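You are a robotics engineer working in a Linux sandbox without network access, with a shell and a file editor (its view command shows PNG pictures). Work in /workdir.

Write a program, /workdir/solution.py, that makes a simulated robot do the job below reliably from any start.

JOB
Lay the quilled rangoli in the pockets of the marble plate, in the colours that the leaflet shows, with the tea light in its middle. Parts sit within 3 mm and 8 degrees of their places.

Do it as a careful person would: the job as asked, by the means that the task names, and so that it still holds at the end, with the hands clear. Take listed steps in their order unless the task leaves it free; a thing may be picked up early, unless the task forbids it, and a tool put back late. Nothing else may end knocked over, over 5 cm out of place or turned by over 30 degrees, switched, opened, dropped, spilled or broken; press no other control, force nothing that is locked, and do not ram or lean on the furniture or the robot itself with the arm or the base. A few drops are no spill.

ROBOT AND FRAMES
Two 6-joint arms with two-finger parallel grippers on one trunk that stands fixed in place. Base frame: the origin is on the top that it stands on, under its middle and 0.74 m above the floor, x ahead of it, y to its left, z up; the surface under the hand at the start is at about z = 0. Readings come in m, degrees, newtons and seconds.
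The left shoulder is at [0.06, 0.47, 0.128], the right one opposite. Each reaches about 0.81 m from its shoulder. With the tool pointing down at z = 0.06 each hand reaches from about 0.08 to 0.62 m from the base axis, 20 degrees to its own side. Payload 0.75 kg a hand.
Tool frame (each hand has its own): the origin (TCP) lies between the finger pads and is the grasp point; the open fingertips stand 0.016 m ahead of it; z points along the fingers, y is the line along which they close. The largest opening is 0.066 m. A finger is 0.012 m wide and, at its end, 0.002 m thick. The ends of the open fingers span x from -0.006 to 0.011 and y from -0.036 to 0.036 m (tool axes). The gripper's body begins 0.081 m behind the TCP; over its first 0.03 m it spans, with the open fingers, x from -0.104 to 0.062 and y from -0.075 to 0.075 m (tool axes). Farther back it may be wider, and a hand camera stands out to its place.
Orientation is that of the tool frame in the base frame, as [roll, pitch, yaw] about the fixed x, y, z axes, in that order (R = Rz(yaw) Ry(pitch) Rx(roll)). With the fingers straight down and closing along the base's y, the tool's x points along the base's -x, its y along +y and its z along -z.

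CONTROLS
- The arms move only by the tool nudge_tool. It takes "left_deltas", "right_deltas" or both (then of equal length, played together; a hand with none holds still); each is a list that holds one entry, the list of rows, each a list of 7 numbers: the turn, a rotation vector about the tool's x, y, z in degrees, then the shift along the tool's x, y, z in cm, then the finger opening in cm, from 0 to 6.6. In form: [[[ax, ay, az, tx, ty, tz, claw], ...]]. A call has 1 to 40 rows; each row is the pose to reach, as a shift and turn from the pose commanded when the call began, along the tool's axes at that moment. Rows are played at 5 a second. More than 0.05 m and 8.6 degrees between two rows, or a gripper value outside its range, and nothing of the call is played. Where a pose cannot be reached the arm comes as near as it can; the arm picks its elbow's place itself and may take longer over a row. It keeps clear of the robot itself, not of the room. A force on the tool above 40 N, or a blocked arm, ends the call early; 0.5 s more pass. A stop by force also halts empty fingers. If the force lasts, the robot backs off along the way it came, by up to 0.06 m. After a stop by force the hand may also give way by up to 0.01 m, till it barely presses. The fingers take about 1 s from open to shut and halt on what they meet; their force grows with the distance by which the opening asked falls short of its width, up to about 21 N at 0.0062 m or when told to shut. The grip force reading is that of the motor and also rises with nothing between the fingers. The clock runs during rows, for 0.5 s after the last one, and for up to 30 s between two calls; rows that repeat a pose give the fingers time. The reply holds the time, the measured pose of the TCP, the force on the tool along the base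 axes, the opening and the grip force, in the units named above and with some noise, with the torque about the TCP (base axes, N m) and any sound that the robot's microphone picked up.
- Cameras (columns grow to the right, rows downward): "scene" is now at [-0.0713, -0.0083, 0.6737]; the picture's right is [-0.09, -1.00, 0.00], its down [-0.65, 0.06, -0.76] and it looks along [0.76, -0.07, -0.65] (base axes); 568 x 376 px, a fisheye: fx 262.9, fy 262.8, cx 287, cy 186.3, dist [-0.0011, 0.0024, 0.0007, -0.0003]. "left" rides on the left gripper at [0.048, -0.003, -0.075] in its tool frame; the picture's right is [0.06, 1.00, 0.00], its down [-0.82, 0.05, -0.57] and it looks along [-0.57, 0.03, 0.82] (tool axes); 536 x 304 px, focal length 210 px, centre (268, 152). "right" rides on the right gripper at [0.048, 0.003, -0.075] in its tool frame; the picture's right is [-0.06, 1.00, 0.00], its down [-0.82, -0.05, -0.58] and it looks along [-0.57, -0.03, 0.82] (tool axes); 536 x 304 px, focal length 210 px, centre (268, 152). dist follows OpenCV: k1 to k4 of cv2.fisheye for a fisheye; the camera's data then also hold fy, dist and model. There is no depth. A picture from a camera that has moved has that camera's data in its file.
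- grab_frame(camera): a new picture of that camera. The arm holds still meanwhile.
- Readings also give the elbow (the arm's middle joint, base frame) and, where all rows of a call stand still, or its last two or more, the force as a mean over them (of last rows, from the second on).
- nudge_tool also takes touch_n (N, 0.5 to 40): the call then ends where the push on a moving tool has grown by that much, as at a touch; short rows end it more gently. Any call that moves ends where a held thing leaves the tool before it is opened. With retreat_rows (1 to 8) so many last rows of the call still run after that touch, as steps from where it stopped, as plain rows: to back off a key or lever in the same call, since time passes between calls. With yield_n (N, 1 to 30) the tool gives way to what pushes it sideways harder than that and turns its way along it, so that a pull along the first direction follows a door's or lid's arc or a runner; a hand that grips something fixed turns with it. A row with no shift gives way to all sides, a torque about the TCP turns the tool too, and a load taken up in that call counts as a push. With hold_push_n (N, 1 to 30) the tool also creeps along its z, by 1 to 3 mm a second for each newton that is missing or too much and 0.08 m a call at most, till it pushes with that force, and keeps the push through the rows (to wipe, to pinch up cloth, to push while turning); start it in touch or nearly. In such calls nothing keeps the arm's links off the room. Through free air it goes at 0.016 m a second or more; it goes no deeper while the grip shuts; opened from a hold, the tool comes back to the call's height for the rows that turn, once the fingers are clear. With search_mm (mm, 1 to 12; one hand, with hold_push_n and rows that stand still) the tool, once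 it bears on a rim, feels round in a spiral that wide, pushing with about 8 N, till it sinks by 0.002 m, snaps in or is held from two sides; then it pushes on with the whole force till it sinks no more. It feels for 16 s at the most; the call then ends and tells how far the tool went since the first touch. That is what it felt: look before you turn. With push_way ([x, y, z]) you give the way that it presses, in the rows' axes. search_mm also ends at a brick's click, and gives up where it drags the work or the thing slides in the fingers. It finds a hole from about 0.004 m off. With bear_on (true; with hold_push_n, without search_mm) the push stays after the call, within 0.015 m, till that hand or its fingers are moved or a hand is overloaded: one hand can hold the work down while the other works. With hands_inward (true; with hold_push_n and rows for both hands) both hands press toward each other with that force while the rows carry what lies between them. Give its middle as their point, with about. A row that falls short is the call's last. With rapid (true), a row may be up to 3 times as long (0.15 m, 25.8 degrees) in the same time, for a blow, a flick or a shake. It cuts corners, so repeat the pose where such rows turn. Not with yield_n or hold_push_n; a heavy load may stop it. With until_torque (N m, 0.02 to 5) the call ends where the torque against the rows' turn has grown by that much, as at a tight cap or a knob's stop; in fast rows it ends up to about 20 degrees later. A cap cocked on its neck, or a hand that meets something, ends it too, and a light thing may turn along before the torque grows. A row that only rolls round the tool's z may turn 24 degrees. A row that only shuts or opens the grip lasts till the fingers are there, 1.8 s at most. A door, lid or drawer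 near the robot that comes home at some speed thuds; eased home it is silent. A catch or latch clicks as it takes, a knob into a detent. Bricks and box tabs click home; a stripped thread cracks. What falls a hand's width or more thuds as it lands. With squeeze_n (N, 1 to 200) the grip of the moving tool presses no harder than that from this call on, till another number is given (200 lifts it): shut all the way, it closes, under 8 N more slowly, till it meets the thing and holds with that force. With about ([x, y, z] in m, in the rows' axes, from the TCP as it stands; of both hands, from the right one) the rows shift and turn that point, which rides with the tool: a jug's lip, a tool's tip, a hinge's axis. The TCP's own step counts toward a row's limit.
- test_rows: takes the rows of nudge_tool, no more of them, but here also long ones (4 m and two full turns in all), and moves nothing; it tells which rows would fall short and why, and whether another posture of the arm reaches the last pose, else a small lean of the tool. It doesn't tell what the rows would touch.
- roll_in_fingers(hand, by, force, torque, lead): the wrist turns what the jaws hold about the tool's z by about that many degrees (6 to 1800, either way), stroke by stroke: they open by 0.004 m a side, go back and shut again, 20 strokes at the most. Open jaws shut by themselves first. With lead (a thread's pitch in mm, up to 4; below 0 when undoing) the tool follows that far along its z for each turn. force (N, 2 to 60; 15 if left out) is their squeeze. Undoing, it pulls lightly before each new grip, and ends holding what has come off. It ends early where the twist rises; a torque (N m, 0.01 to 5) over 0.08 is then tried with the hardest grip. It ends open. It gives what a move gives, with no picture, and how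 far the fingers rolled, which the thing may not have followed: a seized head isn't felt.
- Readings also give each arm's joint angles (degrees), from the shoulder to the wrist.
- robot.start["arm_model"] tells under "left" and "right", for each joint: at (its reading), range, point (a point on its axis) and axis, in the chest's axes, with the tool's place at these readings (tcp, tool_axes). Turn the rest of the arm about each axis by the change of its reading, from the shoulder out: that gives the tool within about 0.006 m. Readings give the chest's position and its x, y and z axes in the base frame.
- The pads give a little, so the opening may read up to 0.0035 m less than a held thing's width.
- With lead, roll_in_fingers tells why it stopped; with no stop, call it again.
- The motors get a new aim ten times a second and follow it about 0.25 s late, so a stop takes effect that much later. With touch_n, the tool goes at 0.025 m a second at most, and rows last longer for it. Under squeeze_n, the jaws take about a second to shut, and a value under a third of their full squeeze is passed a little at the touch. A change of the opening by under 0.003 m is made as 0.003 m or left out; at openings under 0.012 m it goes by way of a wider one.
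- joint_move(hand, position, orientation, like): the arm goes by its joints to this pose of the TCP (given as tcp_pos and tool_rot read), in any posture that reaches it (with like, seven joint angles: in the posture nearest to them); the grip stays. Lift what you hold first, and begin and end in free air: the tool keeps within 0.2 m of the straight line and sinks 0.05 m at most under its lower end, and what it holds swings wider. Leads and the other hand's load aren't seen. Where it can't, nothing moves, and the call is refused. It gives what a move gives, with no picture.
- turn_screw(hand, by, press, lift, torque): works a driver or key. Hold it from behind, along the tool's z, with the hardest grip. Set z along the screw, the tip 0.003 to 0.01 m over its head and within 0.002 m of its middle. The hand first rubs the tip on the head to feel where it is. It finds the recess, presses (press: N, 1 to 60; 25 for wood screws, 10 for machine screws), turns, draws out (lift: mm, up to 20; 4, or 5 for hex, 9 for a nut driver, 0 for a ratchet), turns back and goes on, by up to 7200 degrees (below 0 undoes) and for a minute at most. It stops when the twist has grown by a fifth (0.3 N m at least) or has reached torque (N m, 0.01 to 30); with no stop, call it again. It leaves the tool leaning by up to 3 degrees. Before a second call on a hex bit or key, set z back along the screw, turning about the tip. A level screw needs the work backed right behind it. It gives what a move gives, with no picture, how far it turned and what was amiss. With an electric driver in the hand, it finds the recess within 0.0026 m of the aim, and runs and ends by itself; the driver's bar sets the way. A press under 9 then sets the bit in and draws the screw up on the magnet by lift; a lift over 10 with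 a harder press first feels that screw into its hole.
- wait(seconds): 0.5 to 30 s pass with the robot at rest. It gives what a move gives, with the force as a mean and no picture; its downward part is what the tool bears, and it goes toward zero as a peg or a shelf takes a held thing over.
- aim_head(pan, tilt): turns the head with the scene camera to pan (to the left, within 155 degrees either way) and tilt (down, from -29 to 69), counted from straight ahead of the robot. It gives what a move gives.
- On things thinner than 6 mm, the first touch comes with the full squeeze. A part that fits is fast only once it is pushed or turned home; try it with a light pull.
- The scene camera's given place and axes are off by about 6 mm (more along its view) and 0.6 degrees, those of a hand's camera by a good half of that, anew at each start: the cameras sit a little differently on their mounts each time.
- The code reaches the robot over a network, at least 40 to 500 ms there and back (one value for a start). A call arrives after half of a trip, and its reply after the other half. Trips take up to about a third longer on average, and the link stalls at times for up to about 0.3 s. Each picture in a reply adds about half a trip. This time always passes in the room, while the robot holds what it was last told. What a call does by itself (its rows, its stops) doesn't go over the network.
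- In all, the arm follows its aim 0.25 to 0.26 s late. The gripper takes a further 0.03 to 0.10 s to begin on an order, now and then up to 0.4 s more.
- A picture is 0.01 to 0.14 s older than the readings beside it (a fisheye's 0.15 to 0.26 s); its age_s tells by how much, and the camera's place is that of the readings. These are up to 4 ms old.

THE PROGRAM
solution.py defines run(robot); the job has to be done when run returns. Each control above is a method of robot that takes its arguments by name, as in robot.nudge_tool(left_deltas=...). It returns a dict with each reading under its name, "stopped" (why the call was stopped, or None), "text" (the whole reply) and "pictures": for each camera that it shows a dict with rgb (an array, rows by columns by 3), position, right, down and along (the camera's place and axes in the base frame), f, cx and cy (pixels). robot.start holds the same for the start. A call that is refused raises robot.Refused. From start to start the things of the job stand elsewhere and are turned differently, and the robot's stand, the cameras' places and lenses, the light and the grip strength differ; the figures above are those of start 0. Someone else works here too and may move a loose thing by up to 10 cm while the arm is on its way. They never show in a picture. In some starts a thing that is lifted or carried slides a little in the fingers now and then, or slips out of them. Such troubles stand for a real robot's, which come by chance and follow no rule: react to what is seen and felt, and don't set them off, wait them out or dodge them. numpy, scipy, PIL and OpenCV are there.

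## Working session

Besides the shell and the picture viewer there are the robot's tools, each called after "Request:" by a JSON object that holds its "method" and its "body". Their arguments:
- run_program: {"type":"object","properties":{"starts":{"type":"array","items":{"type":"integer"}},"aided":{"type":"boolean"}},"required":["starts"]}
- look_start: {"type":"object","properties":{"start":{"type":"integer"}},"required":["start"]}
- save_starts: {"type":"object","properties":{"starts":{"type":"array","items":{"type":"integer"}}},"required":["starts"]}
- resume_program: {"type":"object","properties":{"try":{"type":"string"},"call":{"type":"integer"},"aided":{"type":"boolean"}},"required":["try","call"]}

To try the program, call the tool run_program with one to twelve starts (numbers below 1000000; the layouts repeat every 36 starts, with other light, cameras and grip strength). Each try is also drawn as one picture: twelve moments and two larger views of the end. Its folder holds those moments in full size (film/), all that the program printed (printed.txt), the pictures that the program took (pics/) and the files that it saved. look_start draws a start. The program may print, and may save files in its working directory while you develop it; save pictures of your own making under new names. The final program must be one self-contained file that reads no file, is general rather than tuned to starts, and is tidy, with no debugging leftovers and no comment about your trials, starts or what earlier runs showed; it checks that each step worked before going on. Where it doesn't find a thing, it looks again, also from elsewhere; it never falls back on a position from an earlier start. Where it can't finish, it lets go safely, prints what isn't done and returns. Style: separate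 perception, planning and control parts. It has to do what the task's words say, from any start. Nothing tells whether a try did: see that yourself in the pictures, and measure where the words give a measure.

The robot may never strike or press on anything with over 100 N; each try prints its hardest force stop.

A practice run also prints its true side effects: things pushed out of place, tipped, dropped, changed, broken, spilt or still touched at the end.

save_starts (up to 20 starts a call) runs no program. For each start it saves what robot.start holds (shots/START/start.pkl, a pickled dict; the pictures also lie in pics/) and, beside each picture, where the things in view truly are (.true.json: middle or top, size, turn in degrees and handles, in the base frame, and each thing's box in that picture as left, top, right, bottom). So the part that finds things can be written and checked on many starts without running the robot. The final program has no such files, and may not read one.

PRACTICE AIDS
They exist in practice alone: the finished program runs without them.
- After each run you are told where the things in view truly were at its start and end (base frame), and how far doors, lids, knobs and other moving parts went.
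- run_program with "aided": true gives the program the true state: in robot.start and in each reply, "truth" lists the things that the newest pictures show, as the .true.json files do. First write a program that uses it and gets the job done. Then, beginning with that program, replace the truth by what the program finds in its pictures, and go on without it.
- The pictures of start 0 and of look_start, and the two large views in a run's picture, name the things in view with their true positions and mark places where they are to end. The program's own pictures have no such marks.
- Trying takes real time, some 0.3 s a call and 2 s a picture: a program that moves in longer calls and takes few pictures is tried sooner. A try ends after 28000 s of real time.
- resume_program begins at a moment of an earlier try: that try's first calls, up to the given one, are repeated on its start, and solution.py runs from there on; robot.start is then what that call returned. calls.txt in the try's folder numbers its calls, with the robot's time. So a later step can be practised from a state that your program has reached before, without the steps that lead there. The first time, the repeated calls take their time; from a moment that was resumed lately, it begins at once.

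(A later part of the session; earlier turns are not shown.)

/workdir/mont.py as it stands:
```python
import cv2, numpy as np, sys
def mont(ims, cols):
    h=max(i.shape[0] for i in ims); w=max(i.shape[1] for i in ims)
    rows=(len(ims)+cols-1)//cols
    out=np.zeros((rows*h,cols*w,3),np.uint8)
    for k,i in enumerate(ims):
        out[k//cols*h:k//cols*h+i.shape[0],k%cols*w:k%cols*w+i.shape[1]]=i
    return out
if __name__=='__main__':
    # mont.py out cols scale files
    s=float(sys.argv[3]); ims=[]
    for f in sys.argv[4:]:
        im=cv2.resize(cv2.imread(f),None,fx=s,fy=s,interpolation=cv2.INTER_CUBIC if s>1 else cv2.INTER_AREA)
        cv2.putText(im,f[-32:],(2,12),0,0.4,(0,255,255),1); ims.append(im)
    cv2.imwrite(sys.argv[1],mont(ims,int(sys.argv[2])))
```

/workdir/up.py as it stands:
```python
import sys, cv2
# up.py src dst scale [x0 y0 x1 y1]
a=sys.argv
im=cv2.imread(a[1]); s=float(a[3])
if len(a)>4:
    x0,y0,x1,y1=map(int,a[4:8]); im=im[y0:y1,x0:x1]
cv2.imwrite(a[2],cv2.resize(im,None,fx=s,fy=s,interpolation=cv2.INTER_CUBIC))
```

View /workdir/v/a.png

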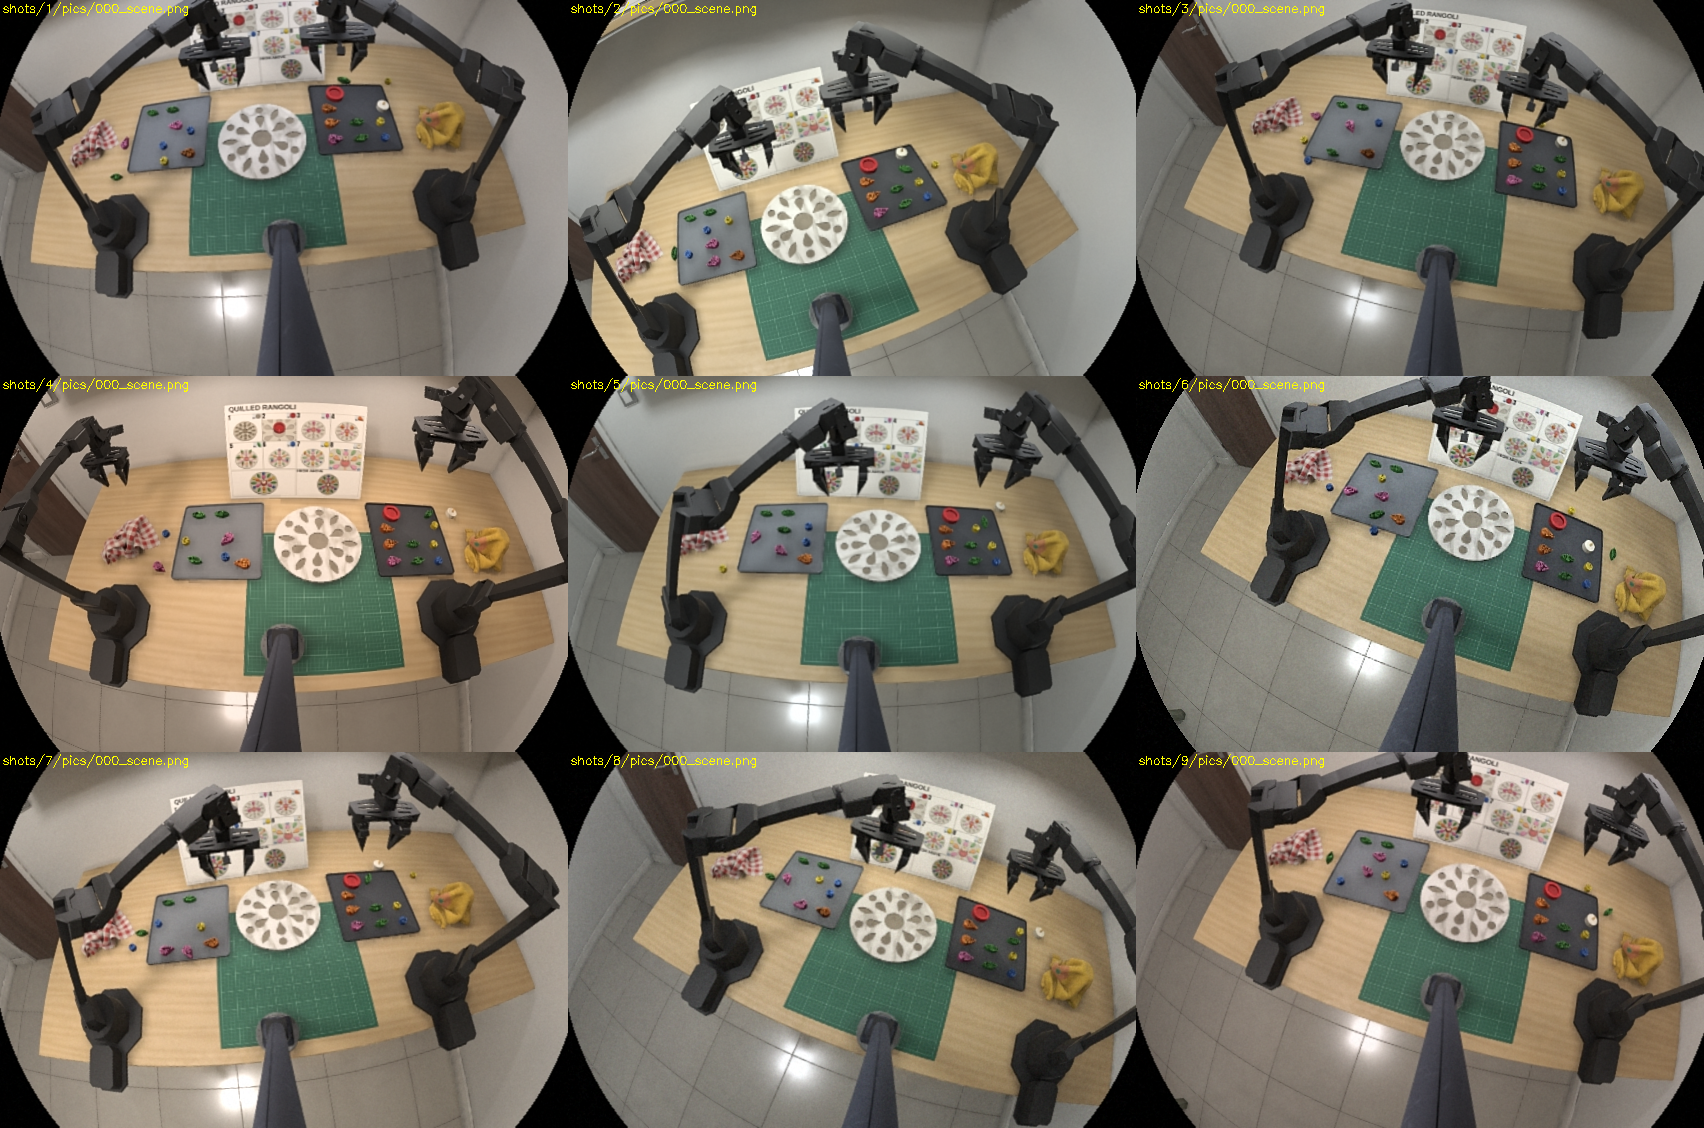

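View /workdir/v/b.png

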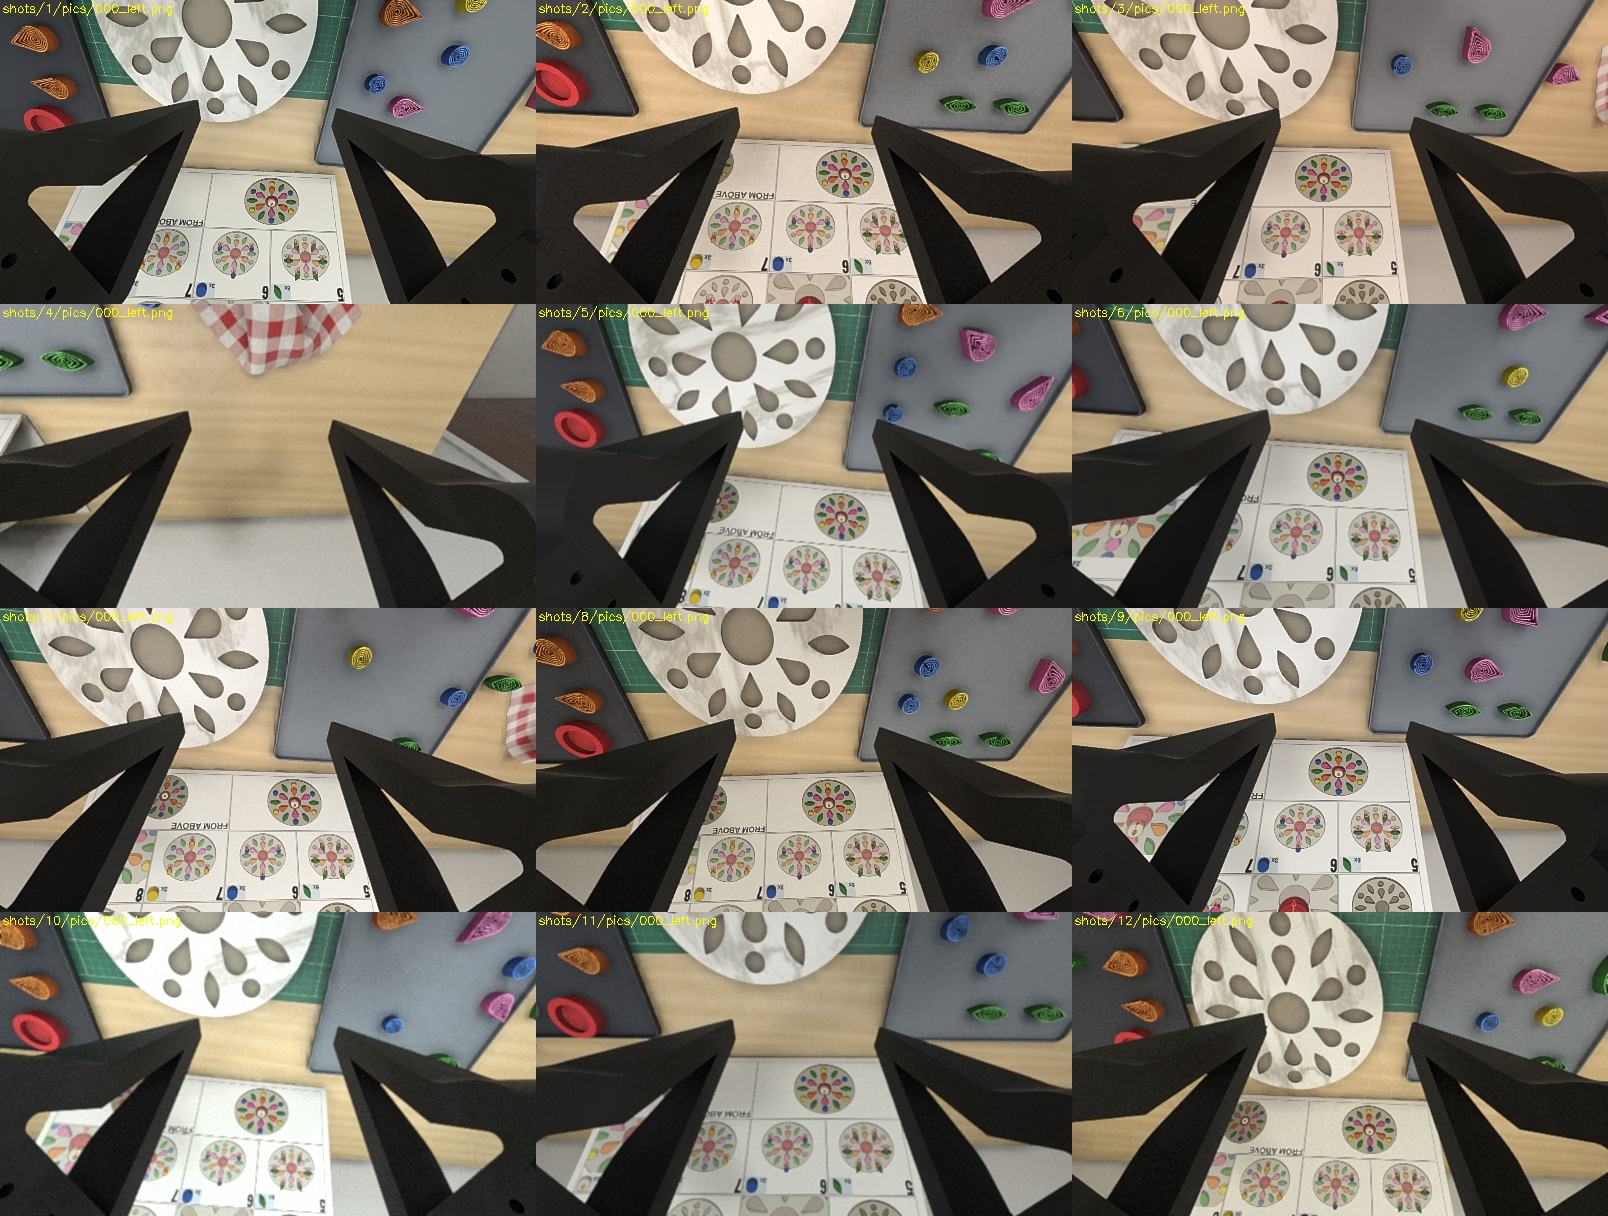

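```bash
cd /workdir; python3 - <<'E'
import json,collections,numpy as np,pickle
names=collections.Counter()
for s in range(36):
    T={}
    for c in ['scene','left','right']:
        for t in json.load(open(f'shots/{s}/pics/000_{c}.true.json'))['things']:
            T[(t['name'],tuple(t['centre']))]=t
    cnt=collections.Counter(k[0] for k in T)
    for k in T: names[(k[0],tuple(T[k]['size']),tuple(sorted(T[k].keys())))]+=1
    p=[t for k,t in T.items() if 'plate' in k[0]][0]
    P=np.array([t['centre'] for k,t in T.items() if 'plate' not in k[0] and 'quilled' in k[0]])
    d=pickle.load(open(f'shots/{s}/start.pkl','rb'))
    D=np.linalg.norm(P[:,None,:2]-P[None,:,:2],axis=2)+np.eye(len(P))
    print(s,p['centre'],p['yaw'],len(P),P.min(0)[:2],P.max(0)[:2],'mind %.3f'%D.min(),d['left_tcp_pos'],d['right_tcp_pos'],round(d['pictures']['left']['f']),round(d['pictures']['right']['f']),d['pictures']['scene']['position'].round(3), set(t['tilt'] for t in T.values()))
for n in names.items(): print(n)
E
```

```text
0 [0.337, -0.006, 0.007] -83.0 15 [ 0.216 -0.371] [0.446 0.447] mind 0.057 [0.3361, 0.1054, 0.2109] [0.3073, -0.1737, 0.2598] 210 210 [-0.071 -0.008  0.674] {0}
1 [0.295, 0.04, 0.007] -88.0 15 [ 0.223 -0.321] [0.447 0.505] mind 0.057 [0.335, 0.1077, 0.2121] [0.3254, -0.1349, 0.2418] 210 210 [-0.102 -0.004  0.637] {0}
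2 [0.27, -0.002, 0.007] -93.0 15 [ 0.224 -0.371] [0.396 0.427] mind 0.055 [0.3435, 0.0777, 0.21] [0.3022, -0.1825, 0.292] 210 210 [-0.089 -0.027  0.653] {0}
3 [0.357, 0.051, 0.007] -94.0 15 [ 0.216 -0.321] [0.446 0.492] mind 0.057 [0.3795, 0.172, 0.2111] [0.3293, -0.1254, 0.2113] 210 210 [-0.097  0.013  0.642] {0}
4 [0.292, -0.102, 0.007] -96.0 15 [ 0.217 -0.471] [0.396 0.364] mind 0.054 [0.3956, 0.4695, 0.2035] [0.2722, -0.3173, 0.3329] 210 210 [-0.093 -0.     0.644] {0}
5 [0.333, -0.054, 0.007] -171.0 15 [ 0.238 -0.421] [0.446 0.415] mind 0.057 [0.3502, 0.0384, 0.2102] [0.305, -0.2868, 0.3084] 210 210 [-0.091  0.001  0.646] {0}
6 [0.295, 0.009, 0.007] -90.0 15 [ 0.168 -0.371] [0.396 0.464] mind 0.051 [0.3439, 0.0775, 0.2104] [0.2876, -0.2051, 0.2893] 210 210 [-0.106  0.02   0.637] {0}
7 [0.353, -0.042, 0.007] -88.0 15 [ 0.252 -0.421] [0.446 0.423] mind 0.055 [0.3465, 0.0669, 0.2101] [0.321, -0.2684, 0.2877] 210 210 [-0.091 -0.009  0.646] {0}
8 [0.313, 0.055, 0.007] -94.0 15 [ 0.274 -0.321] [0.446 0.49 ] mind 0.048 [0.3322, 0.1168, 0.2113] [0.3872, -0.2348, 0.2116] 210 210 [-0.097  0.024  0.645] {0}
9 [0.272, 0.006, 0.007] -93.0 15 [ 0.224 -0.371] [0.396 0.451] mind 0.053 [0.337, 0.102, 0.2106] [0.3363, -0.2478, 0.2716] 210 210 [-0.104  0.017  0.637] {0}
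10 [0.281, 0.0, 0.007] -175.0 15 [ 0.274 -0.371] [0.446 0.454] mind 0.050 [0.3421, 0.0827, 0.211] [0.3149, -0.1588, 0.2124] 210 210 [-0.08   0.013  0.66 ] {0}
11 [0.237, -0.005, 0.007] -96.0 15 [ 0.219 -0.371] [0.396 0.475] mind 0.057 [0.3495, 0.0449, 0.2108] [0.2848, -0.2092, 0.3153] 210 210 [-0.077  0.022  0.668] {0}
12 [0.384, 0.029, 0.007] -90.0 15 [ 0.216 -0.321] [0.446 0.511] mind 0.057 [0.3392, 0.0931, 0.2115] [0.3662, -0.1985, 0.2126] 210 210 [-0.077  0.001  0.663] {0}
13 [0.329, 0.045, 0.007] -83.0 15 [ 0.264 -0.321] [0.446 0.477] mind 0.052 [0.3341, 0.1127, 0.2485] [0.3714, -0.1893, 0.2121] 210 210 [-0.102  0.008  0.637] {0}
14 [0.36, 0.102, 0.007] -91.0 15 [ 0.21  -0.271] [0.446 0.555] mind 0.057 [0.3492, 0.2289, 0.2422] [0.3431, -0.08, 0.2099] 210 210 [-0.072  0.026  0.679] {0}
15 [0.347, -0.054, 0.007] -178.0 15 [ 0.234 -0.421] [0.446 0.404] mind 0.046 [0.351, 0.0245, 0.2108] [0.311, -0.2793, 0.3065] 210 210 [-0.067 -0.01   0.685] {0}
16 [0.336, 0.111, 0.007] -89.0 15 [ 0.222 -0.287] [0.446 0.558] mind 0.047 [0.3227, 0.1412, 0.2114] [0.2688, -0.1047, 0.2649] 210 210 [-0.071  0.011  0.676] {0}
17 [0.32, 0.099, 0.007] -89.0 15 [ 0.192 -0.271] [0.396 0.574] mind 0.055 [0.3649, 0.2014, 0.2126] [0.3258, -0.1353, 0.212] 210 210 [-0.104  0.016  0.637] {0}
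18 [0.323, -0.05, 0.007] -96.0 15 [ 0.166 -0.421] [0.396 0.408] mind 0.052 [0.3456, 0.0647, 0.2113] [0.3447, -0.2871, 0.2648] 210 210 [-0.105 -0.018  0.637] {0}
19 [0.347, 0.037, 0.007] -91.0 15 [ 0.218 -0.321] [0.446 0.516] mind 0.057 [0.336, 0.1052, 0.2111] [0.3206, -0.1469, 0.2439] 210 210 [-0.077  0.023  0.668] {0}
20 [0.319, -0.013, 0.007] -91.0 15 [ 0.274 -0.371] [0.446 0.469] mind 0.057 [0.3474, 0.0531, 0.2106] [0.344, -0.2356, 0.2401] 210 210 [-0.092  0.01   0.646] {0}
21 [0.318, -0.044, 0.007] -93.0 15 [ 0.274 -0.421] [0.446 0.386] mind 0.051 [0.35, 0.0348, 0.2102] [0.3766, -0.3629, 0.25] 210 210 [-0.082 -0.03   0.664] {0}
22 [0.369, 0.036, 0.007] 5.0 15 [ 0.238 -0.321] [0.446 0.524] mind 0.050 [0.32, 0.1492, 0.2822] [0.3162, -0.1566, 0.2606] 210 210 [-0.099  0.017  0.64 ] {0}
23 [0.264, 0.044, 0.007] -172.0 15 [ 0.224 -0.321] [0.396 0.521] mind 0.047 [0.3217, 0.1439, 0.2126] [0.38, -0.1714, 0.2129] 210 210 [-0.075  0.023  0.672] {0}
24 [0.299, -0.057, 0.007] -172.0 15 [ 0.214 -0.421] [0.446 0.42 ] mind 0.053 [0.3481, 0.0549, 0.2112] [0.3391, -0.2436, 0.2696] 210 210 [-0.096  0.011  0.642] {0}
25 [0.294, 0.044, 0.007] -92.0 15 [ 0.224 -0.321] [0.396 0.51 ] mind 0.051 [0.3276, 0.1306, 0.2504] [0.3237, -0.1397, 0.2642] 210 210 [-0.103 -0.01   0.637] {0}
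26 [0.359, -0.054, 0.007] -90.0 15 [ 0.268 -0.421] [0.446 0.42 ] mind 0.057 [0.2875, 0.0152, 0.2102] [0.3357, -0.3124, 0.2715] 210 210 [-0.078 -0.019  0.664] {0}
27 [0.317, -0.016, 0.007] -88.0 15 [ 0.251 -0.371] [0.446 0.46 ] mind 0.044 [0.2846, 0.0462, 0.2642] [0.3375, -0.2458, 0.2531] 210 210 [-0.102  0.001  0.637] {0}
28 [0.269, -0.004, 0.007] -90.0 15 [ 0.167 -0.371] [0.396 0.464] mind 0.047 [0.3496, 0.0437, 0.2103] [0.3499, -0.2276, 0.2542] 210 210 [-0.1   -0.019  0.64 ] {0}
29 [0.344, -0.099, 0.007] -93.0 15 [ 0.246 -0.471] [0.446 0.351] mind 0.042 [0.2886, -0.0012, 0.2101] [0.3038, -0.3695, 0.3326] 210 210 [-0.068  0.009  0.682] {0}
30 [0.358, 0.038, 0.007] -87.0 15 [ 0.215 -0.321] [0.46  0.486] mind 0.057 [0.3403, 0.0896, 0.2109] [0.3776, -0.1762, 0.2113] 210 210 [-0.103 -0.012  0.637] {0}
31 [0.333, -0.017, 0.007] -92.0 15 [ 0.219 -0.371] [0.396 0.449] mind 0.050 [0.2848, 0.0456, 0.262] [0.3629, -0.205, 0.2128] 210 210 [-0.096 -0.006  0.642] {0}
32 [0.286, -0.11, 0.007] -89.0 15 [ 0.182 -0.471] [0.412 0.356] mind 0.057 [0.288, -0.0013, 0.2098] [0.3162, -0.3491, 0.3038] 210 210 [-0.088 -0.014  0.65 ] {0}
33 [0.284, 0.061, 0.007] -91.0 15 [ 0.178 -0.309] [0.396 0.518] mind 0.057 [0.3281, 0.1311, 0.2489] [0.332, -0.1185, 0.2109] 210 210 [-0.093  0.     0.644] {0}
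34 [0.309, 0.003, 0.007] -92.0 15 [ 0.168 -0.371] [0.396 0.379] mind 0.057 [0.3456, 0.0674, 0.2099] [0.3582, -0.2134, 0.212] 210 210 [-0.106  0.021  0.637] {0}
35 [0.287, 0.027, 0.007] -90.0 15 [ 0.212 -0.321] [0.396 0.411] mind 0.043 [0.339, 0.0968, 0.2359] [0.3233, -0.1394, 0.2115] 210 210 [-0.085 -0.013  0.654] {0}
(('marble rangoli plate', (0.25, 0.25, 0.014), ('box', 'centre', 'foot_top_z', 'name', 'size', 'tilt', 'yaw')), 36)
(('large quilled petal', (0.044, 0.027, 0.015), ('centre', 'foot_top_z', 'name', 'size', 'tilt', 'yaw')), 136)
(('large quilled leaf', (0.046, 0.019, 0.015), ('centre', 'foot_top_z', 'name', 'size', 'tilt', 'yaw')), 133)
(('large quilled coil', (0.023, 0.023, 0.015), ('centre', 'foot_top_z', 'name', 'size', 'tilt', 'yaw')), 129)
(('large quilled petal', (0.044, 0.027, 0.015), ('box', 'centre', 'foot_top_z', 'name', 'size', 'tilt', 'yaw')), 44)
(('large quilled leaf', (0.046, 0.019, 0.015), ('box', 'centre', 'foot_top_z', 'name', 'size', 'tilt', 'yaw')), 47)
(('large quilled coil', (0.023, 0.023, 0.015), ('box', 'centre', 'foot_top_z', 'name', 'size', 'tilt', 'yaw')), 51)
```

```bash
cd /workdir; cat > solution.py <<'E'
import numpy as np, pickle, time
from scipy.spatial.transform import Rotation as Rot
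LOG=[]
def pose(r,h):
    return np.array(r[h+'_tcp_pos']), Rot.from_euler('xyz',r[h+'_tool_rot'],degrees=True).as_matrix()
DOWN=np.diag([-1.,1,-1])
def run(robot):
    r=robot.start
    print([a for a in dir(robot) if not a.startswith('_')])
    cmd={h:(pose(r,h)[0],DOWN.copy()) for h in ('left','right')}
    def log(tag,r):
        LOG.append((tag,{h:cmd[h] for h in cmd},r)); return r
    def go(h,p,R,g=6.6,n=None,hold=0,**kw):
        p0,R0=cmd[h]; p=np.array(p,float)
        d=R0.T@(p-p0); w=Rot.from_matrix(R0.T@R).as_rotvec(degrees=True)
        n=n or int(max(1,np.ceil(np.linalg.norm(d)/0.03),np.ceil(np.linalg.norm(w)/8)))
        rows=[list(w*k/n)+list(d*100*k/n)+[g] for k in list(range(1,n+1))+[n]*hold]
        t=time.time()
        r=robot.nudge_tool(**{h+'_deltas':[rows]},**kw)
        cmd[h]=(p,R)
        pm,Rm=pose(r,h)
        print(h,'t',r['time_s'],'cmd',p.round(4),'err',((pm-p)*1000).round(1),Rot.from_matrix(Rm@R.T).as_rotvec(degrees=True).round(1),r[h+'_ft_force'],r['stopped'],list(r['pictures']),round(time.time()-t,1))
        return log('go',r)
    def shot(c):
        return log('shot',robot.grab_frame(camera=c))
    log('start',r)
    r=go('right',[0.25,-0.35,0.25],DOWN)
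    print(r['text'])
    r=go('left',[0.25,0.40,0.25],DOWN)
    r=robot.aim_head(pan=0,tilt=55); print(r['text'], list(r['pictures'])); log('head',r)
    r=shot('scene'); print(r['text'])
    go('left',[0.30,0.0,0.20],DOWN); shot('left')
    go('left',[0.337,0.0,0.14],DOWN); shot('left')
    go('left',[0.337,0.0,0.09],DOWN); shot('left')
    go('left',[0.337,0.0,0.06],DOWN); shot('left')
    p=np.array([0.337,0,0.06])
    for ax in range(3):
        for s in [1]*6+[-1]*12+[1]*6:
            p=p.copy(); p[ax]+=0.001*s
            go('left',p,DOWN)
    go('left',p,DOWN,g=2.5); shot('left')
    go('left',p,DOWN,g=0); shot('left')
    pickle.dump(LOG,open('log.pkl','wb'))
E
```

```text
(no output)
```

Request:
{"method": "run_program", "body": {"starts": [0], "aided": true}}

```text
start 0: the program ran to its end; ended at 102 s after 88 calls; force stops 0; side effects: none; picture: runs/004_start0/film.png
truly, at the start (base frame, m): marble rangoli plate middle [0.337, -0.006, 0.007], turned -83.0 degrees; large quilled petal middle [0.354, 0.296, 0.012], turned 151.0 degrees; large quilled leaf middle [0.216, 0.24, 0.008], turned -62.0 degrees; large quilled coil middle [0.323, 0.374, 0.012], turned -95.0 degrees; large quilled petal middle [0.274, 0.209, 0.012], turned -93.0 degrees; large quilled leaf middle [0.446, 0.285, 0.012], turned -93.0 degrees; large quilled coil middle [0.385, 0.447, 0.008], turned -136.0 degrees; large quilled petal middle [0.262, 0.446, 0.008], turned -177.0 degrees; large quilled leaf middle [0.446, 0.361, 0.012], turned 83.0 degrees; large quilled coil middle [0.37, 0.216, 0.012], turned -20.0 degrees; large quilled petal middle [0.331, -0.219, 0.012], turned 101.0 degrees; large quilled leaf middle [0.274, -0.295, 0.012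], turned -80.0 degrees; large quilled coil middle [0.331, -0.371, 0.012], turned -90.0 degrees; large quilled petal middle [0.274, -0.219, 0.012], turned 95.0 degrees; large quilled leaf middle [0.331, -0.295, 0.012], turned -88.0 degrees; large quilled coil middle [0.274, -0.371, 0.012], turned -96.0 degrees
truly, at the end (base frame, m): marble rangoli plate middle [0.237, -0.005, 0.007], turned -81.0 degrees; large quilled petal middle [0.354, 0.296, 0.012], turned 151.0 degrees; large quilled leaf middle [0.216, 0.24, 0.008], turned -62.0 degrees; large quilled petal middle [0.274, 0.209, 0.012], turned -93.0 degrees; large quilled leaf middle [0.446, 0.285, 0.012], turned -93.0 degrees; large quilled petal middle [0.262, 0.446, 0.008], turned -177.0 degrees; large quilled coil middle [0.37, 0.216, 0.012], turned -20.0 degrees; large quilled petal middle [0.331, -0.219, 0.012], turned 101.0 degrees; large quilled leaf middle [0.274, -0.295, 0.012], turned -80.0 degrees; large quilled coil middle [0.331, -0.371, 0.012], turned -90.0 degrees; large quilled petal middle [0.274, -0.219, 0.012], turned 95.0 degrees; large quilled leaf middle [0.331, -0.295, 0.012], turned -88.0 degrees; large quilled coil middle [0.274, -0.371, 0.012], turned -96.0 degrees; large quilled petal middle [0.385, -0.219, 0.012], turned 78.0 degrees; large quilled leaf middle [0.393, -0.445, 0.008], turned -27.0 degrees; large quilled coil middle [0.396, -0.366, 0.012], turned -160.0 degrees
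t t 74.3 cmd [0.337 0.    0.063] err [ -2.7   1.2 -10.4] [ 1.2  0.7 -0.3] [3.5, -7.6, -1.3] None [] 0.4
left t 75.4 cmd [0.337 0.    0.064] err [ -3.1   1.7 -11. ] [ 1.4  0.8 -0.3] [0.8, -2.5, -3.5] None [] 0.8
left t 76.5 cmd [0.337 0.    0.065] err [ -3.3   2.1 -11.6] [ 1.5  0.9 -0.3] [2.6, -3.5, -2.8] None [] 0.4
left t 77.7 cmd [0.337 0.    0.066] err [ -3.5   2.7 -12.4] [ 1.6  1.  -0.3] [1.2, -3.6, -3.4] None [] 0.4
left t 78.8 cmd [0.337 0.    0.065] err [ -3.4   2.7 -11. ] [ 1.6  0.9 -0.3] [1.3, -3.1, -2.6] None [] 0.4
left t 79.9 cmd [0.337 0.    0.064] err [-3.4  2.5 -9.7] [ 1.6  0.9 -0.3] [2.4, -4.2, -1.0] None [] 0.4
left t 81.0 cmd [0.337 0.    0.063] err [-3.3  2.4 -8.4] [ 1.5  0.9 -0.3] [3.8, -5.3, -0.5] None [] 0.8
left t 82.1 cmd [0.337 0.    0.062] err [-3.1  2.2 -7.3] [ 1.4  0.9 -0.3] [3.4, -6.4, -0.4] None [] 0.4
left t 83.2 cmd [0.337 0.    0.061] err [-2.6  1.4 -6.2] [ 1.2  0.7 -0.3] [3.2, -6.1, -0.1] None [] 0.5
left t 84.3 cmd [0.337 0.    0.06 ] err [-2.5  1.4 -5.1] [ 1.2  0.7 -0.3] [2.4, -4.0, -0.1] None [] 0.4
left t 85.4 cmd [0.337 0.    0.059] err [-2.3  0.7 -4.1] [ 1.   0.6 -0.3] [4.3, -6.7, 1.0] None [] 0.5
left t 86.5 cmd [0.337 0.    0.058] err [-2.   0.6 -4. ] [ 0.9  0.5 -0.3] [5.9, -9.9, 3.0] None [] 0.7
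left t 87.7 cmd [0.337 0.    0.057] err [-1.9  0.5 -3.3] [ 0.9  0.5 -0.3] [5.6, -9.3, 2.3] None [] 0.4
left t 88.8 cmd [0.337 0.    0.056] err [-1.9  0.5 -2.5] [ 0.9  0.5 -0.3] [4.6, -9.0, 1.9] None [] 0.4
left t 89.9 cmd [0.337 0.    0.055] err [-1.8  0.7 -1.9] [ 0.8  0.5 -0.3] [4.4, -8.4, 2.1] None [] 0.4
left t 91.0 cmd [0.337 0.    0.054] err [-1.7  0.6 -1.4] [ 0.7  0.4 -0.3] [4.0, -7.7, 2.8] None [] 0.5
left t 92.1 cmd [0.337 0.    0.055] err [-2.2  1.3 -3.7] [ 0.9  0.5 -0.3] [4.3, -8.0, 0.5] None [] 0.8
left t 93.2 cmd [0.337 0.    0.056] err [-2.3  1.4 -4.8] [ 0.9  0.5 -0.3] [4.2, -6.5, 1.0] None [] 0.5
left t 94.3 cmd [0.337 0.    0.057] err [-2.3  1.5 -5.8] [ 0.9  0.5 -0.3] [2.8, -3.9, 0.0] None [] 0.5
left t 95.4 cmd [0.337 0.    0.058] err [-2.6  1.7 -6.6] [ 1.   0.6 -0.3] [2.8, -2.4, -2.1] None [] 0.5
left t 96.5 cmd [0.337 0.    0.059] err [-2.6  1.7 -7.5] [ 1.   0.6 -0.3] [1.8, -3.1, -1.1] None [] 0.5
left t 97.6 cmd [0.337 0.    0.06 ] err [-3.   2.5 -8.4] [ 1.2  0.7 -0.2] [-1.3, 2.7, -3.1] None [] 0.8
left t 99.3 cmd [0.337 0.    0.06 ] err [-3.   2.7 -6.8] [ 1.3  0.8 -0.2] [-4.2, 6.3, -4.0] None [] 0.8
left t 101.5 cmd [0.337 0.    0.06 ] err [-2.9  2.3 -6. ] [ 1.2  0.7 -0.2] [-4.2, 5.6, -1.9] None [] 0.7
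```

```bash
cd /workdir; ls runs/004_start0 runs/004_start0/pics; cut -c1-130 runs/004_start0/printed.txt | head -120; head -20 runs/004_start0/calls.txt | cut -c1-200
```

```text
runs/004_start0:
calls.txt
film
film.png
log.pkl
pics
printed.txt
solution.py

runs/004_start0/pics:
000_left.json
000_left.png
000_right.json
000_right.png
000_scene.json
000_scene.png
005_scene.json
005_scene.png
007_left.json
007_left.png
010_left.json
010_left.png
012_left.json
012_left.png
014_left.json
014_left.png
103_left.json
103_left.png
105_left.json
105_left.png
['Refused', 'start']
right t 2.1 cmd [ 0.25 -0.35  0.25] err [2.8 0.6 2.8] [-0.1  0.3  0.1] [5.3, 3.8, 2.8] None [] 0.9
time_s: 2.1
left_tcp_pos: [0.3361, 0.1053, 0.2107]
left_tool_rot: [179.3, -0.6, 179.6]
left_ft_force: [3.6, -4.8, 3.2]
left_ft_torque: [0.15, 0.18, -0.02]
left_grip_width: 0.0659
left_gripper_force: 0.1
left_joint angles: [52.8, 20.6, 0.0, 65.0, 0.1, 95.3, 52.4]
left_elbow: [0.158, 0.3411, 0.3882]
right_tcp_pos: [0.2528, -0.3494, 0.2528]
right_tool_rot: [-179.9, -0.3, -179.9]
right_ft_force: [5.3, 3.8, 2.8]
right_ft_torque: [0.07, -0.23, -0.04]
right_grip_width: 0.0659
right_gripper_force: 0.1
right_joint angles: [32.0, -24.5, 0.0, 109.4, 0.1, 95.5, 31.9]
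right_elbow: [0.0009, -0.507, 0.426]
right joints allow a turn about the tool's z of: [140.0, -200.0]
chest position: [0.0002, -0.0002, 0.128]
chest axes: [[1.0, 0.0, 0.0], [0.0, 1.0, 0.0], [0.0, 0.0, 1.0]]
head pan, tilt: [-5.3, 40.5]
left t 5.3 cmd [0.25 0.4  0.25] err [ 3.8 -1.3  5. ] [-0.4  0.1 -0.3] [4.3, -2.0, 3.6] None [] 1.2
time_s: 6.8
left_tcp_pos: [0.2531, 0.3994, 0.255]
left_tool_rot: [-179.6, -0.2, 179.7]
left_ft_force: [4.4, -2.0, 3.6]
left_ft_torque: [-0.12, -0.2, 0.0]
left_grip_width: 0.0659
left_gripper_force: 0.0
left_joint angles: [19.7, -28.8, 0.0, 112.1, 0.4, 96.8, 19.4]
left_elbow: [-0.0269, 0.501, 0.4199]
right_tcp_pos: [0.2517, -0.3503, 0.2519]
right_tool_rot: [-179.8, -0.4, -179.9]
right_ft_force: [3.2, 2.7, 2.5]
right_ft_torque: [0.02, -0.19, -0.02]
right_grip_width: 0.0659
right_gripper_force: 0.0
right_joint angles: [31.9, -24.7, 0.0, 109.7, 0.1, 95.5, 31.7]
right_elbow: [0.0001, -0.508, 0.426]
chest position: [0.0002, -0.0002, 0.128]
chest axes: [[1.0, 0.0, 0.0], [0.0, 1.0, 0.0], [0.0, 0.0, 1.0]]
head pan, tilt: [-0.1, 55.0] []
taken
left t 11.2 cmd [0.3 0.  0.2] err [-1.5  1.3  1.2] [ 0.7  0.3 -0.5] [-7.1, 14.1, -7.0] None [] 1.6
left t 13.3 cmd [0.337 0.    0.14 ] err [-0.6  0.9  6.3] [ 0.2  0.1 -0.1] [2.9, -2.9, 3.8] None [] 0.7
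left t 15.2 cmd [0.337 0.    0.09 ] err [ 0.3 -0.3  4. ] [ 0.3  0.2 -0.1] [2.0, -4.1, 2.2] None [] 0.7
left t 16.9 cmd [0.337 0.    0.06 ] err [0.1 0.3 6.1] [ 0.2  0.1 -0.1] [1.8, -2.8, 3.5] None [] 0.9
left t 18.6 cmd [0.338 0.    0.06 ] err [-1.1  0.3  4.1] [ 0.3  0.2 -0.1] [-1.5, 1.8, 1.6] None [] 0.6
left t 19.7 cmd [0.339 0.    0.06 ] err [-2.2  0.3  3.3] [ 0.4  0.2 -0.2] [-4.0, 4.9, 0.5] None [] 0.8
left t 20.8 cmd [0.34 0.   0.06] err [-2.7  0.9  2.3] [ 0.5  0.3 -0.3] [-4.2, 7.1, -0.1] None [] 0.4
left t 21.9 cmd [0.341 0.    0.06 ] err [-2.7  1.3  1.1] [ 0.5  0.3 -0.3] [-5.7, 9.0, 0.1] None [] 0.4
left t 23.0 cmd [0.342 0.    0.06 ] err [-3.5  1.3  1.1] [ 0.5  0.3 -0.3] [-6.1, 9.4, -0.2] None [] 0.4
left t 24.1 cmd [0.343 0.    0.06 ] err [-3.4  1.4  0.3] [ 0.6  0.3 -0.3] [-7.8, 13.1, -2.4] None [] 0.4
left t 25.3 cmd [0.342 0.    0.06 ] err [-2.3  1.3  0.3] [ 0.6  0.3 -0.3] [-6.1, 9.3, -1.0] None [] 0.8
left t 26.4 cmd [0.341 0.    0.06 ] err [-1.3  1.3  0.3] [ 0.6  0.3 -0.3] [-1.6, 4.3, 0.9] None [] 0.4
left t 27.5 cmd [0.34 0.   0.06] err [-0.3  1.3  0.2] [ 0.6  0.3 -0.3] [1.6, -1.7, 1.9] None [] 0.5
left t 28.8 cmd [0.339 0.    0.06 ] err [-0.3  0.9 -0.2] [ 0.6  0.4 -0.4] [4.2, -6.7, 2.5] None [] 0.5
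left t 29.9 cmd [0.338 0.    0.06 ] err [ 0.2  1.3 -1.1] [ 0.7  0.4 -0.4] [3.0, -5.7, 2.3] None [] 0.5
left t 31.0 cmd [0.337 0.    0.06 ] err [-0.1  1.2 -2.4] [ 0.8  0.4 -0.4] [5.7, -8.0, 2.5] None [] 0.7
left t 32.1 cmd [0.336 0.    0.06 ] err [-0.4  1.9 -4.9] [ 1.   0.6 -0.3] [7.2, -11.4, 0.7] None [] 0.5
left t 33.2 cmd [0.335 0.    0.06 ] err [ 0.3  2.2 -6. ] [ 1.1  0.6 -0.3] [6.7, -10.4, 0.7] None [] 0.5
left t 34.4 cmd [0.334 0.    0.06 ] err [-0.5  1.5 -5.9] [ 1.1  0.6 -0.4] [5.4, -9.6, 0.9] None [] 0.5
left t 35.5 cmd [0.333 0.    0.06 ] err [ 0.   2.1 -7.5] [ 1.2  0.7 -0.3] [7.1, -11.5, 0.1] None [] 0.5
left t 36.6 cmd [0.332 0.    0.06 ] err [-0.8  1.1 -7.8] [ 1.3  0.7 -0.4] [7.2, -13.6, -0.1] None [] 0.7
left t 37.7 cmd [0.331 0.    0.06 ] err [-0.7  2.  -9. ] [ 1.4  0.8 -0.4] [7.4, -14.8, 0.6] None [] 0.5
left t 38.8 cmd [0.332 0.    0.06 ] err [-1.8  2.  -8.9] [ 1.4  0.8 -0.4] [4.4, -4.6, -1.3] None [] 0.5
left t 39.9 cmd [0.333 0.    0.06 ] err [-2.8  2.  -8.7] [ 1.4  0.8 -0.4] [5.8, -9.3, -0.1] None [] 0.5
left t 41.0 cmd [0.334 0.    0.06 ] err [-3.7  2.  -8.6] [ 1.4  0.8 -0.4] [3.2, -8.1, 0.7] None [] 0.5
left t 42.1 cmd [0.335 0.    0.06 ] err [-4.   2.3 -8.4] [ 1.3  0.8 -0.3] [2.6, -3.5, -1.4] None [] 0.8
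left t 43.2 cmd [0.336 0.    0.06 ] err [-3.9  2.1 -6.9] [ 1.2  0.7 -0.3] [-4.6, 7.9, -3.7] None [] 0.5
left t 44.3 cmd [0.337 0.    0.06 ] err [-4.2  2.6 -6.6] [ 1.2  0.7 -0.3] [-4.3, 8.3, -2.4] None [] 0.5
left t 45.4 cmd [0.337 0.001 0.06 ] err [-3.2  1.8 -6.3] [ 1.2  0.7 -0.3] [2.2, -4.0, -0.1] None [] 0.5
left t 46.6 cmd [0.337 0.002 0.06 ] err [-3.   0.8 -6.2] [ 1.1  0.7 -0.3] [5.6, -10.7, 0.7] None [] 0.5
left t 47.7 cmd [0.337 0.003 0.06 ] err [-3.   1.1 -7.7] [ 1.3  0.8 -0.3] [7.2, -12.3, 0.8] None [] 0.8
left t 48.8 cmd [0.337 0.004 0.06 ] err [-2.9  1.5 -9.8] [ 1.5  0.9 -0.3] [8.2, -13.7, -0.4] None [] 0.5
left t 49.9 cmd [0.337 0.005 0.06 ] err [ -2.9   1.2 -11. ] [ 1.5  0.9 -0.3] [8.6, -14.9, -0.6] None [] 0.4
left t 51.0 cmd [0.337 0.006 0.06 ] err [ -3.2   0.7 -11.2] [ 1.6  1.  -0.3] [9.0, -15.5, -0.9] None [] 0.5
left t 52.1 cmd [0.337 0.005 0.06 ] err [ -3.2   1.8 -11.1] [ 1.6  1.  -0.3] [8.3, -14.1, -0.6] None [] 0.5
left t 53.2 cmd [0.337 0.004 0.06 ] err [ -3.2   2.8 -10.8] [ 1.6  1.  -0.3] [-0.7, 1.1, -3.5] None [] 0.7
left t 54.3 cmd [0.337 0.003 0.06 ] err [ -3.    4.  -10.5] [ 1.6  0.9 -0.3] [-2.1, 3.5, -3.1] None [] 0.5
left t 55.4 cmd [0.337 0.002 0.06 ] err [-2.4  4.1 -8.1] [ 1.4  0.8 -0.3] [-3.7, 5.7, -3.5] None [] 0.4
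left t 56.5 cmd [0.337 0.001 0.06 ] err [-2.   4.1 -6.5] [ 1.2  0.7 -0.3] [-5.6, 6.8, -3.6] None [] 0.5
left t 57.7 cmd [0.337 0.    0.06 ] err [-1.1  3.7 -3.7] [ 1.   0.6 -0.3] [-6.3, 10.3, -2.1] None [] 0.5
left t 58.8 cmd [ 0.337 -0.001  0.06 ] err [-1.6  3.  -0.9] [ 0.7  0.4 -0.4] [-7.8, 11.9, -2.1] None [] 0.8
left t 59.9 cmd [ 0.337 -0.002  0.06 ] err [-1.6  2.9  0.3] [ 0.5  0.3 -0.3] [-6.3, 13.5, -1.9] None [] 0.5
left t 61.0 cmd [ 0.337 -0.003  0.06 ] err [-1.5  3.1  0.7] [ 0.6  0.3 -0.3] [-7.7, 13.2, -1.1] None [] 0.5
left t 62.1 cmd [ 0.337 -0.004  0.06 ] err [-1.5  3.   0.8] [ 0.6  0.3 -0.3] [-7.5, 14.0, -1.6] None [] 0.5
left t 63.2 cmd [ 0.337 -0.005  0.06 ] err [-1.5  3.2  1. ] [ 0.6  0.3 -0.4] [-8.0, 13.7, -2.9] None [] 0.5
left t 64.3 cmd [ 0.337 -0.006  0.06 ] err [-1.5  3.   0.2] [ 0.6  0.4 -0.4] [-7.5, 13.6, -2.0] None [] 0.9
left t 65.4 cmd [ 0.337 -0.005  0.06 ] err [-1.4  1.8  0.3] [ 0.6  0.3 -0.4] [-2.3, 3.3, -0.3] None [] 0.5
left t 66.5 cmd [ 0.337 -0.004  0.06 ] err [-1.5  0.8  0.1] [ 0.6  0.4 -0.4] [2.8, -5.1, 2.0] None [] 0.5
left t 67.6 cmd [ 0.337 -0.003  0.06 ] err [-1.9  0.9 -2.2] [ 0.8  0.5 -0.4] [4.0, -7.9, 1.6] None [] 0.6
left t 68.8 cmd [ 0.337 -0.002  0.06 ] err [-2.2  0.9 -3.3] [ 1.   0.6 -0.4] [5.8, -10.4, 1.9] None [] 0.5
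left t 69.9 cmd [ 0.337 -0.001  0.06 ] err [-3.   1.  -6.3] [ 1.2  0.7 -0.3] [6.1, -11.6, 0.4] None [] 0.8
left t 71.0 cmd [0.337 0.    0.06 ] err [-2.8  1.  -7.8] [ 1.3  0.7 -0.3] [6.6, -12.4, -0.5] None [] 0.5
left t 72.1 cmd [0.337 0.    0.061] err [-2.7  1.1 -8.8] [ 1.3  0.7 -0.3] [5.2, -9.5, -0.2] None [] 0.5
left t 73.2 cmd [0.337 0.    0.062] err [-2.7  1.1 -9.6] [ 1.2  0.7 -0.3] [3.8, -8.4, -0.9] None [] 0.5
left t 74.3 cmd [0.337 0.    0.063] err [ -2.7   1.2 -10.4] [ 1.2  0.7 -0.3] [3.5, -7.6, -1.3] None [] 0.4
left t 75.4 cmd [0.337 0.    0.064] err [ -3.1   1.7 -11. ] [ 1.4  0.8 -0.3] [0.8, -2.5, -3.5] None [] 0.8
left t 76.5 cmd [0.337 0.    0.065] err [ -3.3   2.1 -11.6] [ 1.5  0.9 -0.3] [2.6, -3.5, -2.8] None [] 0.4
left t 77.7 cmd [0.337 0.    0.066] err [ -3.5   2.7 -12.4] [ 1.6  1.  -0.3] [1.2, -3.6, -3.4] None [] 0.4
left t 78.8 cmd [0.337 0.    0.065] err [ -3.4   2.7 -11. ] [ 1.6  0.9 -0.3] [1.3, -3.1, -2.6] None [] 0.4
left t 79.9 cmd [0.337 0.    0.064] err [-3.4  2.5 -9.7] [ 1.6  0.9 -0.3] [2.4, -4.2, -1.0] None [] 0.4
left t 81.0 cmd [0.337 0.    0.063] err [-3.3  2.4 -8.4] [ 1.5  0.9 -0.3] [3.8, -5.3, -0.5] None [] 0.8
left t 82.1 cmd [0.337 0.    0.062] err [-3.1  2.2 -7.3] [ 1.4  0.9 -0.3] [3.4, -6.4, -0.4] None [] 0.4
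left t 83.2 cmd [0.337 0.    0.061] err [-2.6  1.4 -6.2] [ 1.2  0.7 -0.3] [3.2, -6.1, -0.1] None [] 0.5
left t 84.3 cmd [0.337 0.    0.06 ] err [-2.5  1.4 -5.1] [ 1.2  0.7 -0.3] [2.4, -4.0, -0.1] None [] 0.4
left t 85.4 cmd [0.337 0.    0.059] err [-2.3  0.7 -4.1] [ 1.   0.6 -0.3] [4.3, -6.7, 1.0] None [] 0.5
left t 86.5 cmd [0.337 0.    0.058] err [-2.   0.6 -4. ] [ 0.9  0.5 -0.3] [5.9, -9.9, 3.0] None [] 0.7
left t 87.7 cmd [0.337 0.    0.057] err [-1.9  0.5 -3.3] [ 0.9  0.5 -0.3] [5.6, -9.3, 2.3] None [] 0.4
left t 88.8 cmd [0.337 0.    0.056] err [-1.9  0.5 -2.5] [ 0.9  0.5 -0.3] [4.6, -9.0, 1.9] None [] 0.4
left t 89.9 cmd [0.337 0.    0.055] err [-1.8  0.7 -1.9] [ 0.8  0.5 -0.3] [4.4, -8.4, 2.1] None [] 0.4
left t 91.0 cmd [0.337 0.    0.054] err [-1.7  0.6 -1.4] [ 0.7  0.4 -0.3] [4.0, -7.7, 2.8] None [] 0.5
left t 92.1 cmd [0.337 0.    0.055] err [-2.2  1.3 -3.7] [ 0.9  0.5 -0.3] [4.3, -8.0, 0.5] None [] 0.8
left t 93.2 cmd [0.337 0.    0.056] err [-2.3  1.4 -4.8] [ 0.9  0.5 -0.3] [4.2, -6.5, 1.0] None [] 0.5
left t 94.3 cmd [0.337 0.    0.057] err [-2.3  1.5 -5.8] [ 0.9  0.5 -0.3] [2.8, -3.9, 0.0] None [] 0.5
left t 95.4 cmd [0.337 0.    0.058] err [-2.6  1.7 -6.6] [ 1.   0.6 -0.3] [2.8, -2.4, -2.1] None [] 0.5
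left t 96.5 cmd [0.337 0.    0.059] err [-2.6  1.7 -7.5] [ 1.   0.6 -0.3] [1.8, -3.1, -1.1] None [] 0.5
1 2.1 s nudge_tool
2 5.3 s nudge_tool
3 6.8 s aim_head
4 7.2 s grab_frame
5 11.2 s nudge_tool
6 11.6 s grab_frame
7 13.3 s nudge_tool
8 13.7 s grab_frame
9 15.2 s nudge_tool
10 15.6 s grab_frame
11 16.9 s nudge_tool
12 17.3 s grab_frame
13 18.6 s nudge_tool
14 19.7 s nudge_tool
15 20.8 s nudge_tool
16 21.9 s nudge_tool
17 23.0 s nudge_tool
18 24.1 s nudge_tool
19 25.3 s nudge_tool
20 26.4 s nudge_tool
```

View /workdir/runs/004_start0/film.png

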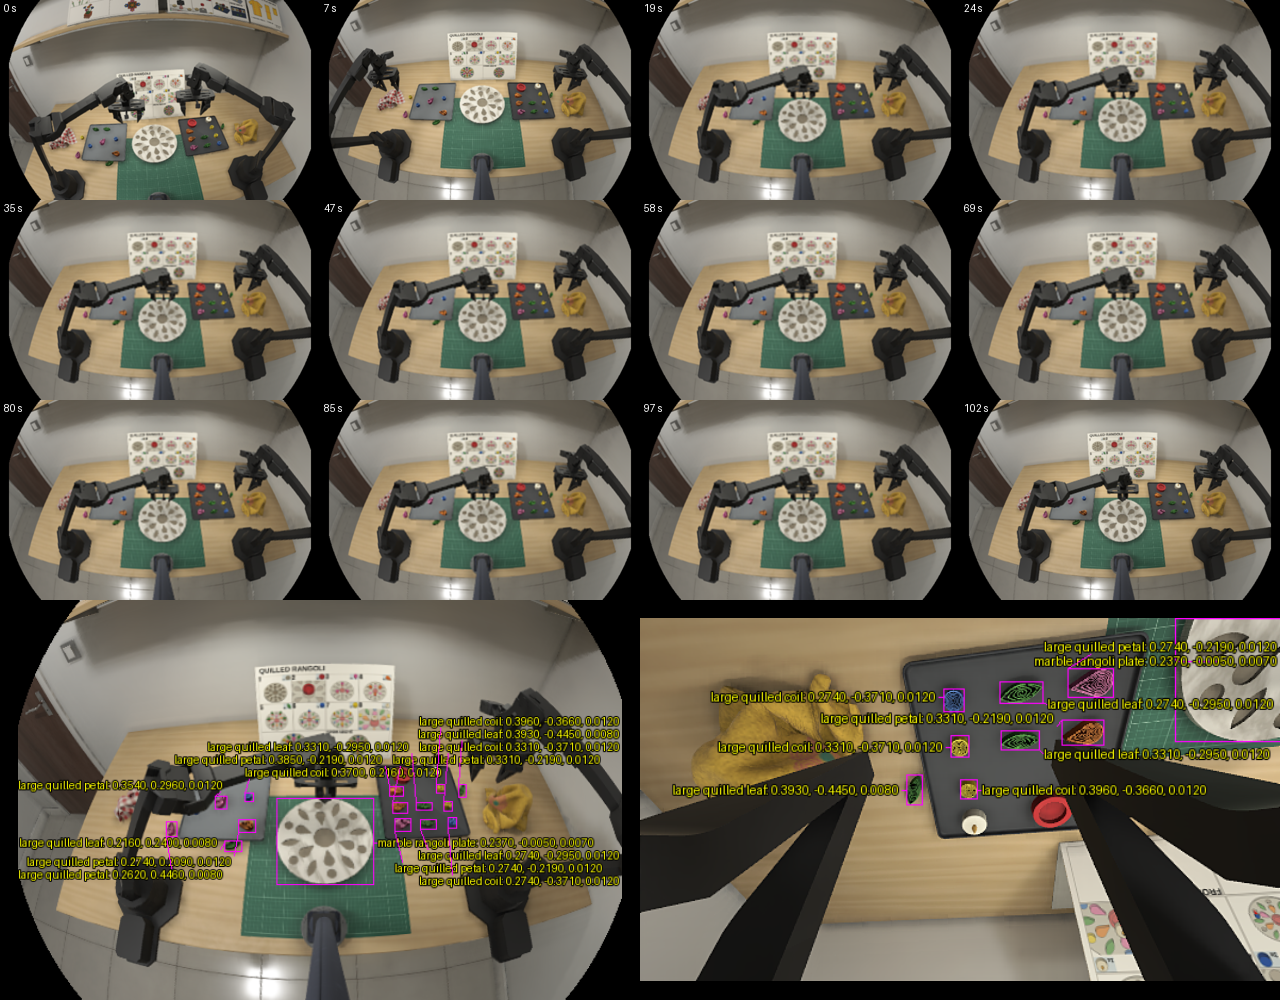

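```bash
cd /workdir; python3 mont.py v/a.png 2 1.5 runs/004_start0/pics/{007,010,012,014,103,105}_left.png; python3 up.py runs/004_start0/pics/005_scene.png v/b.png 5 220 50 380 170
```

```text
(no output)
```

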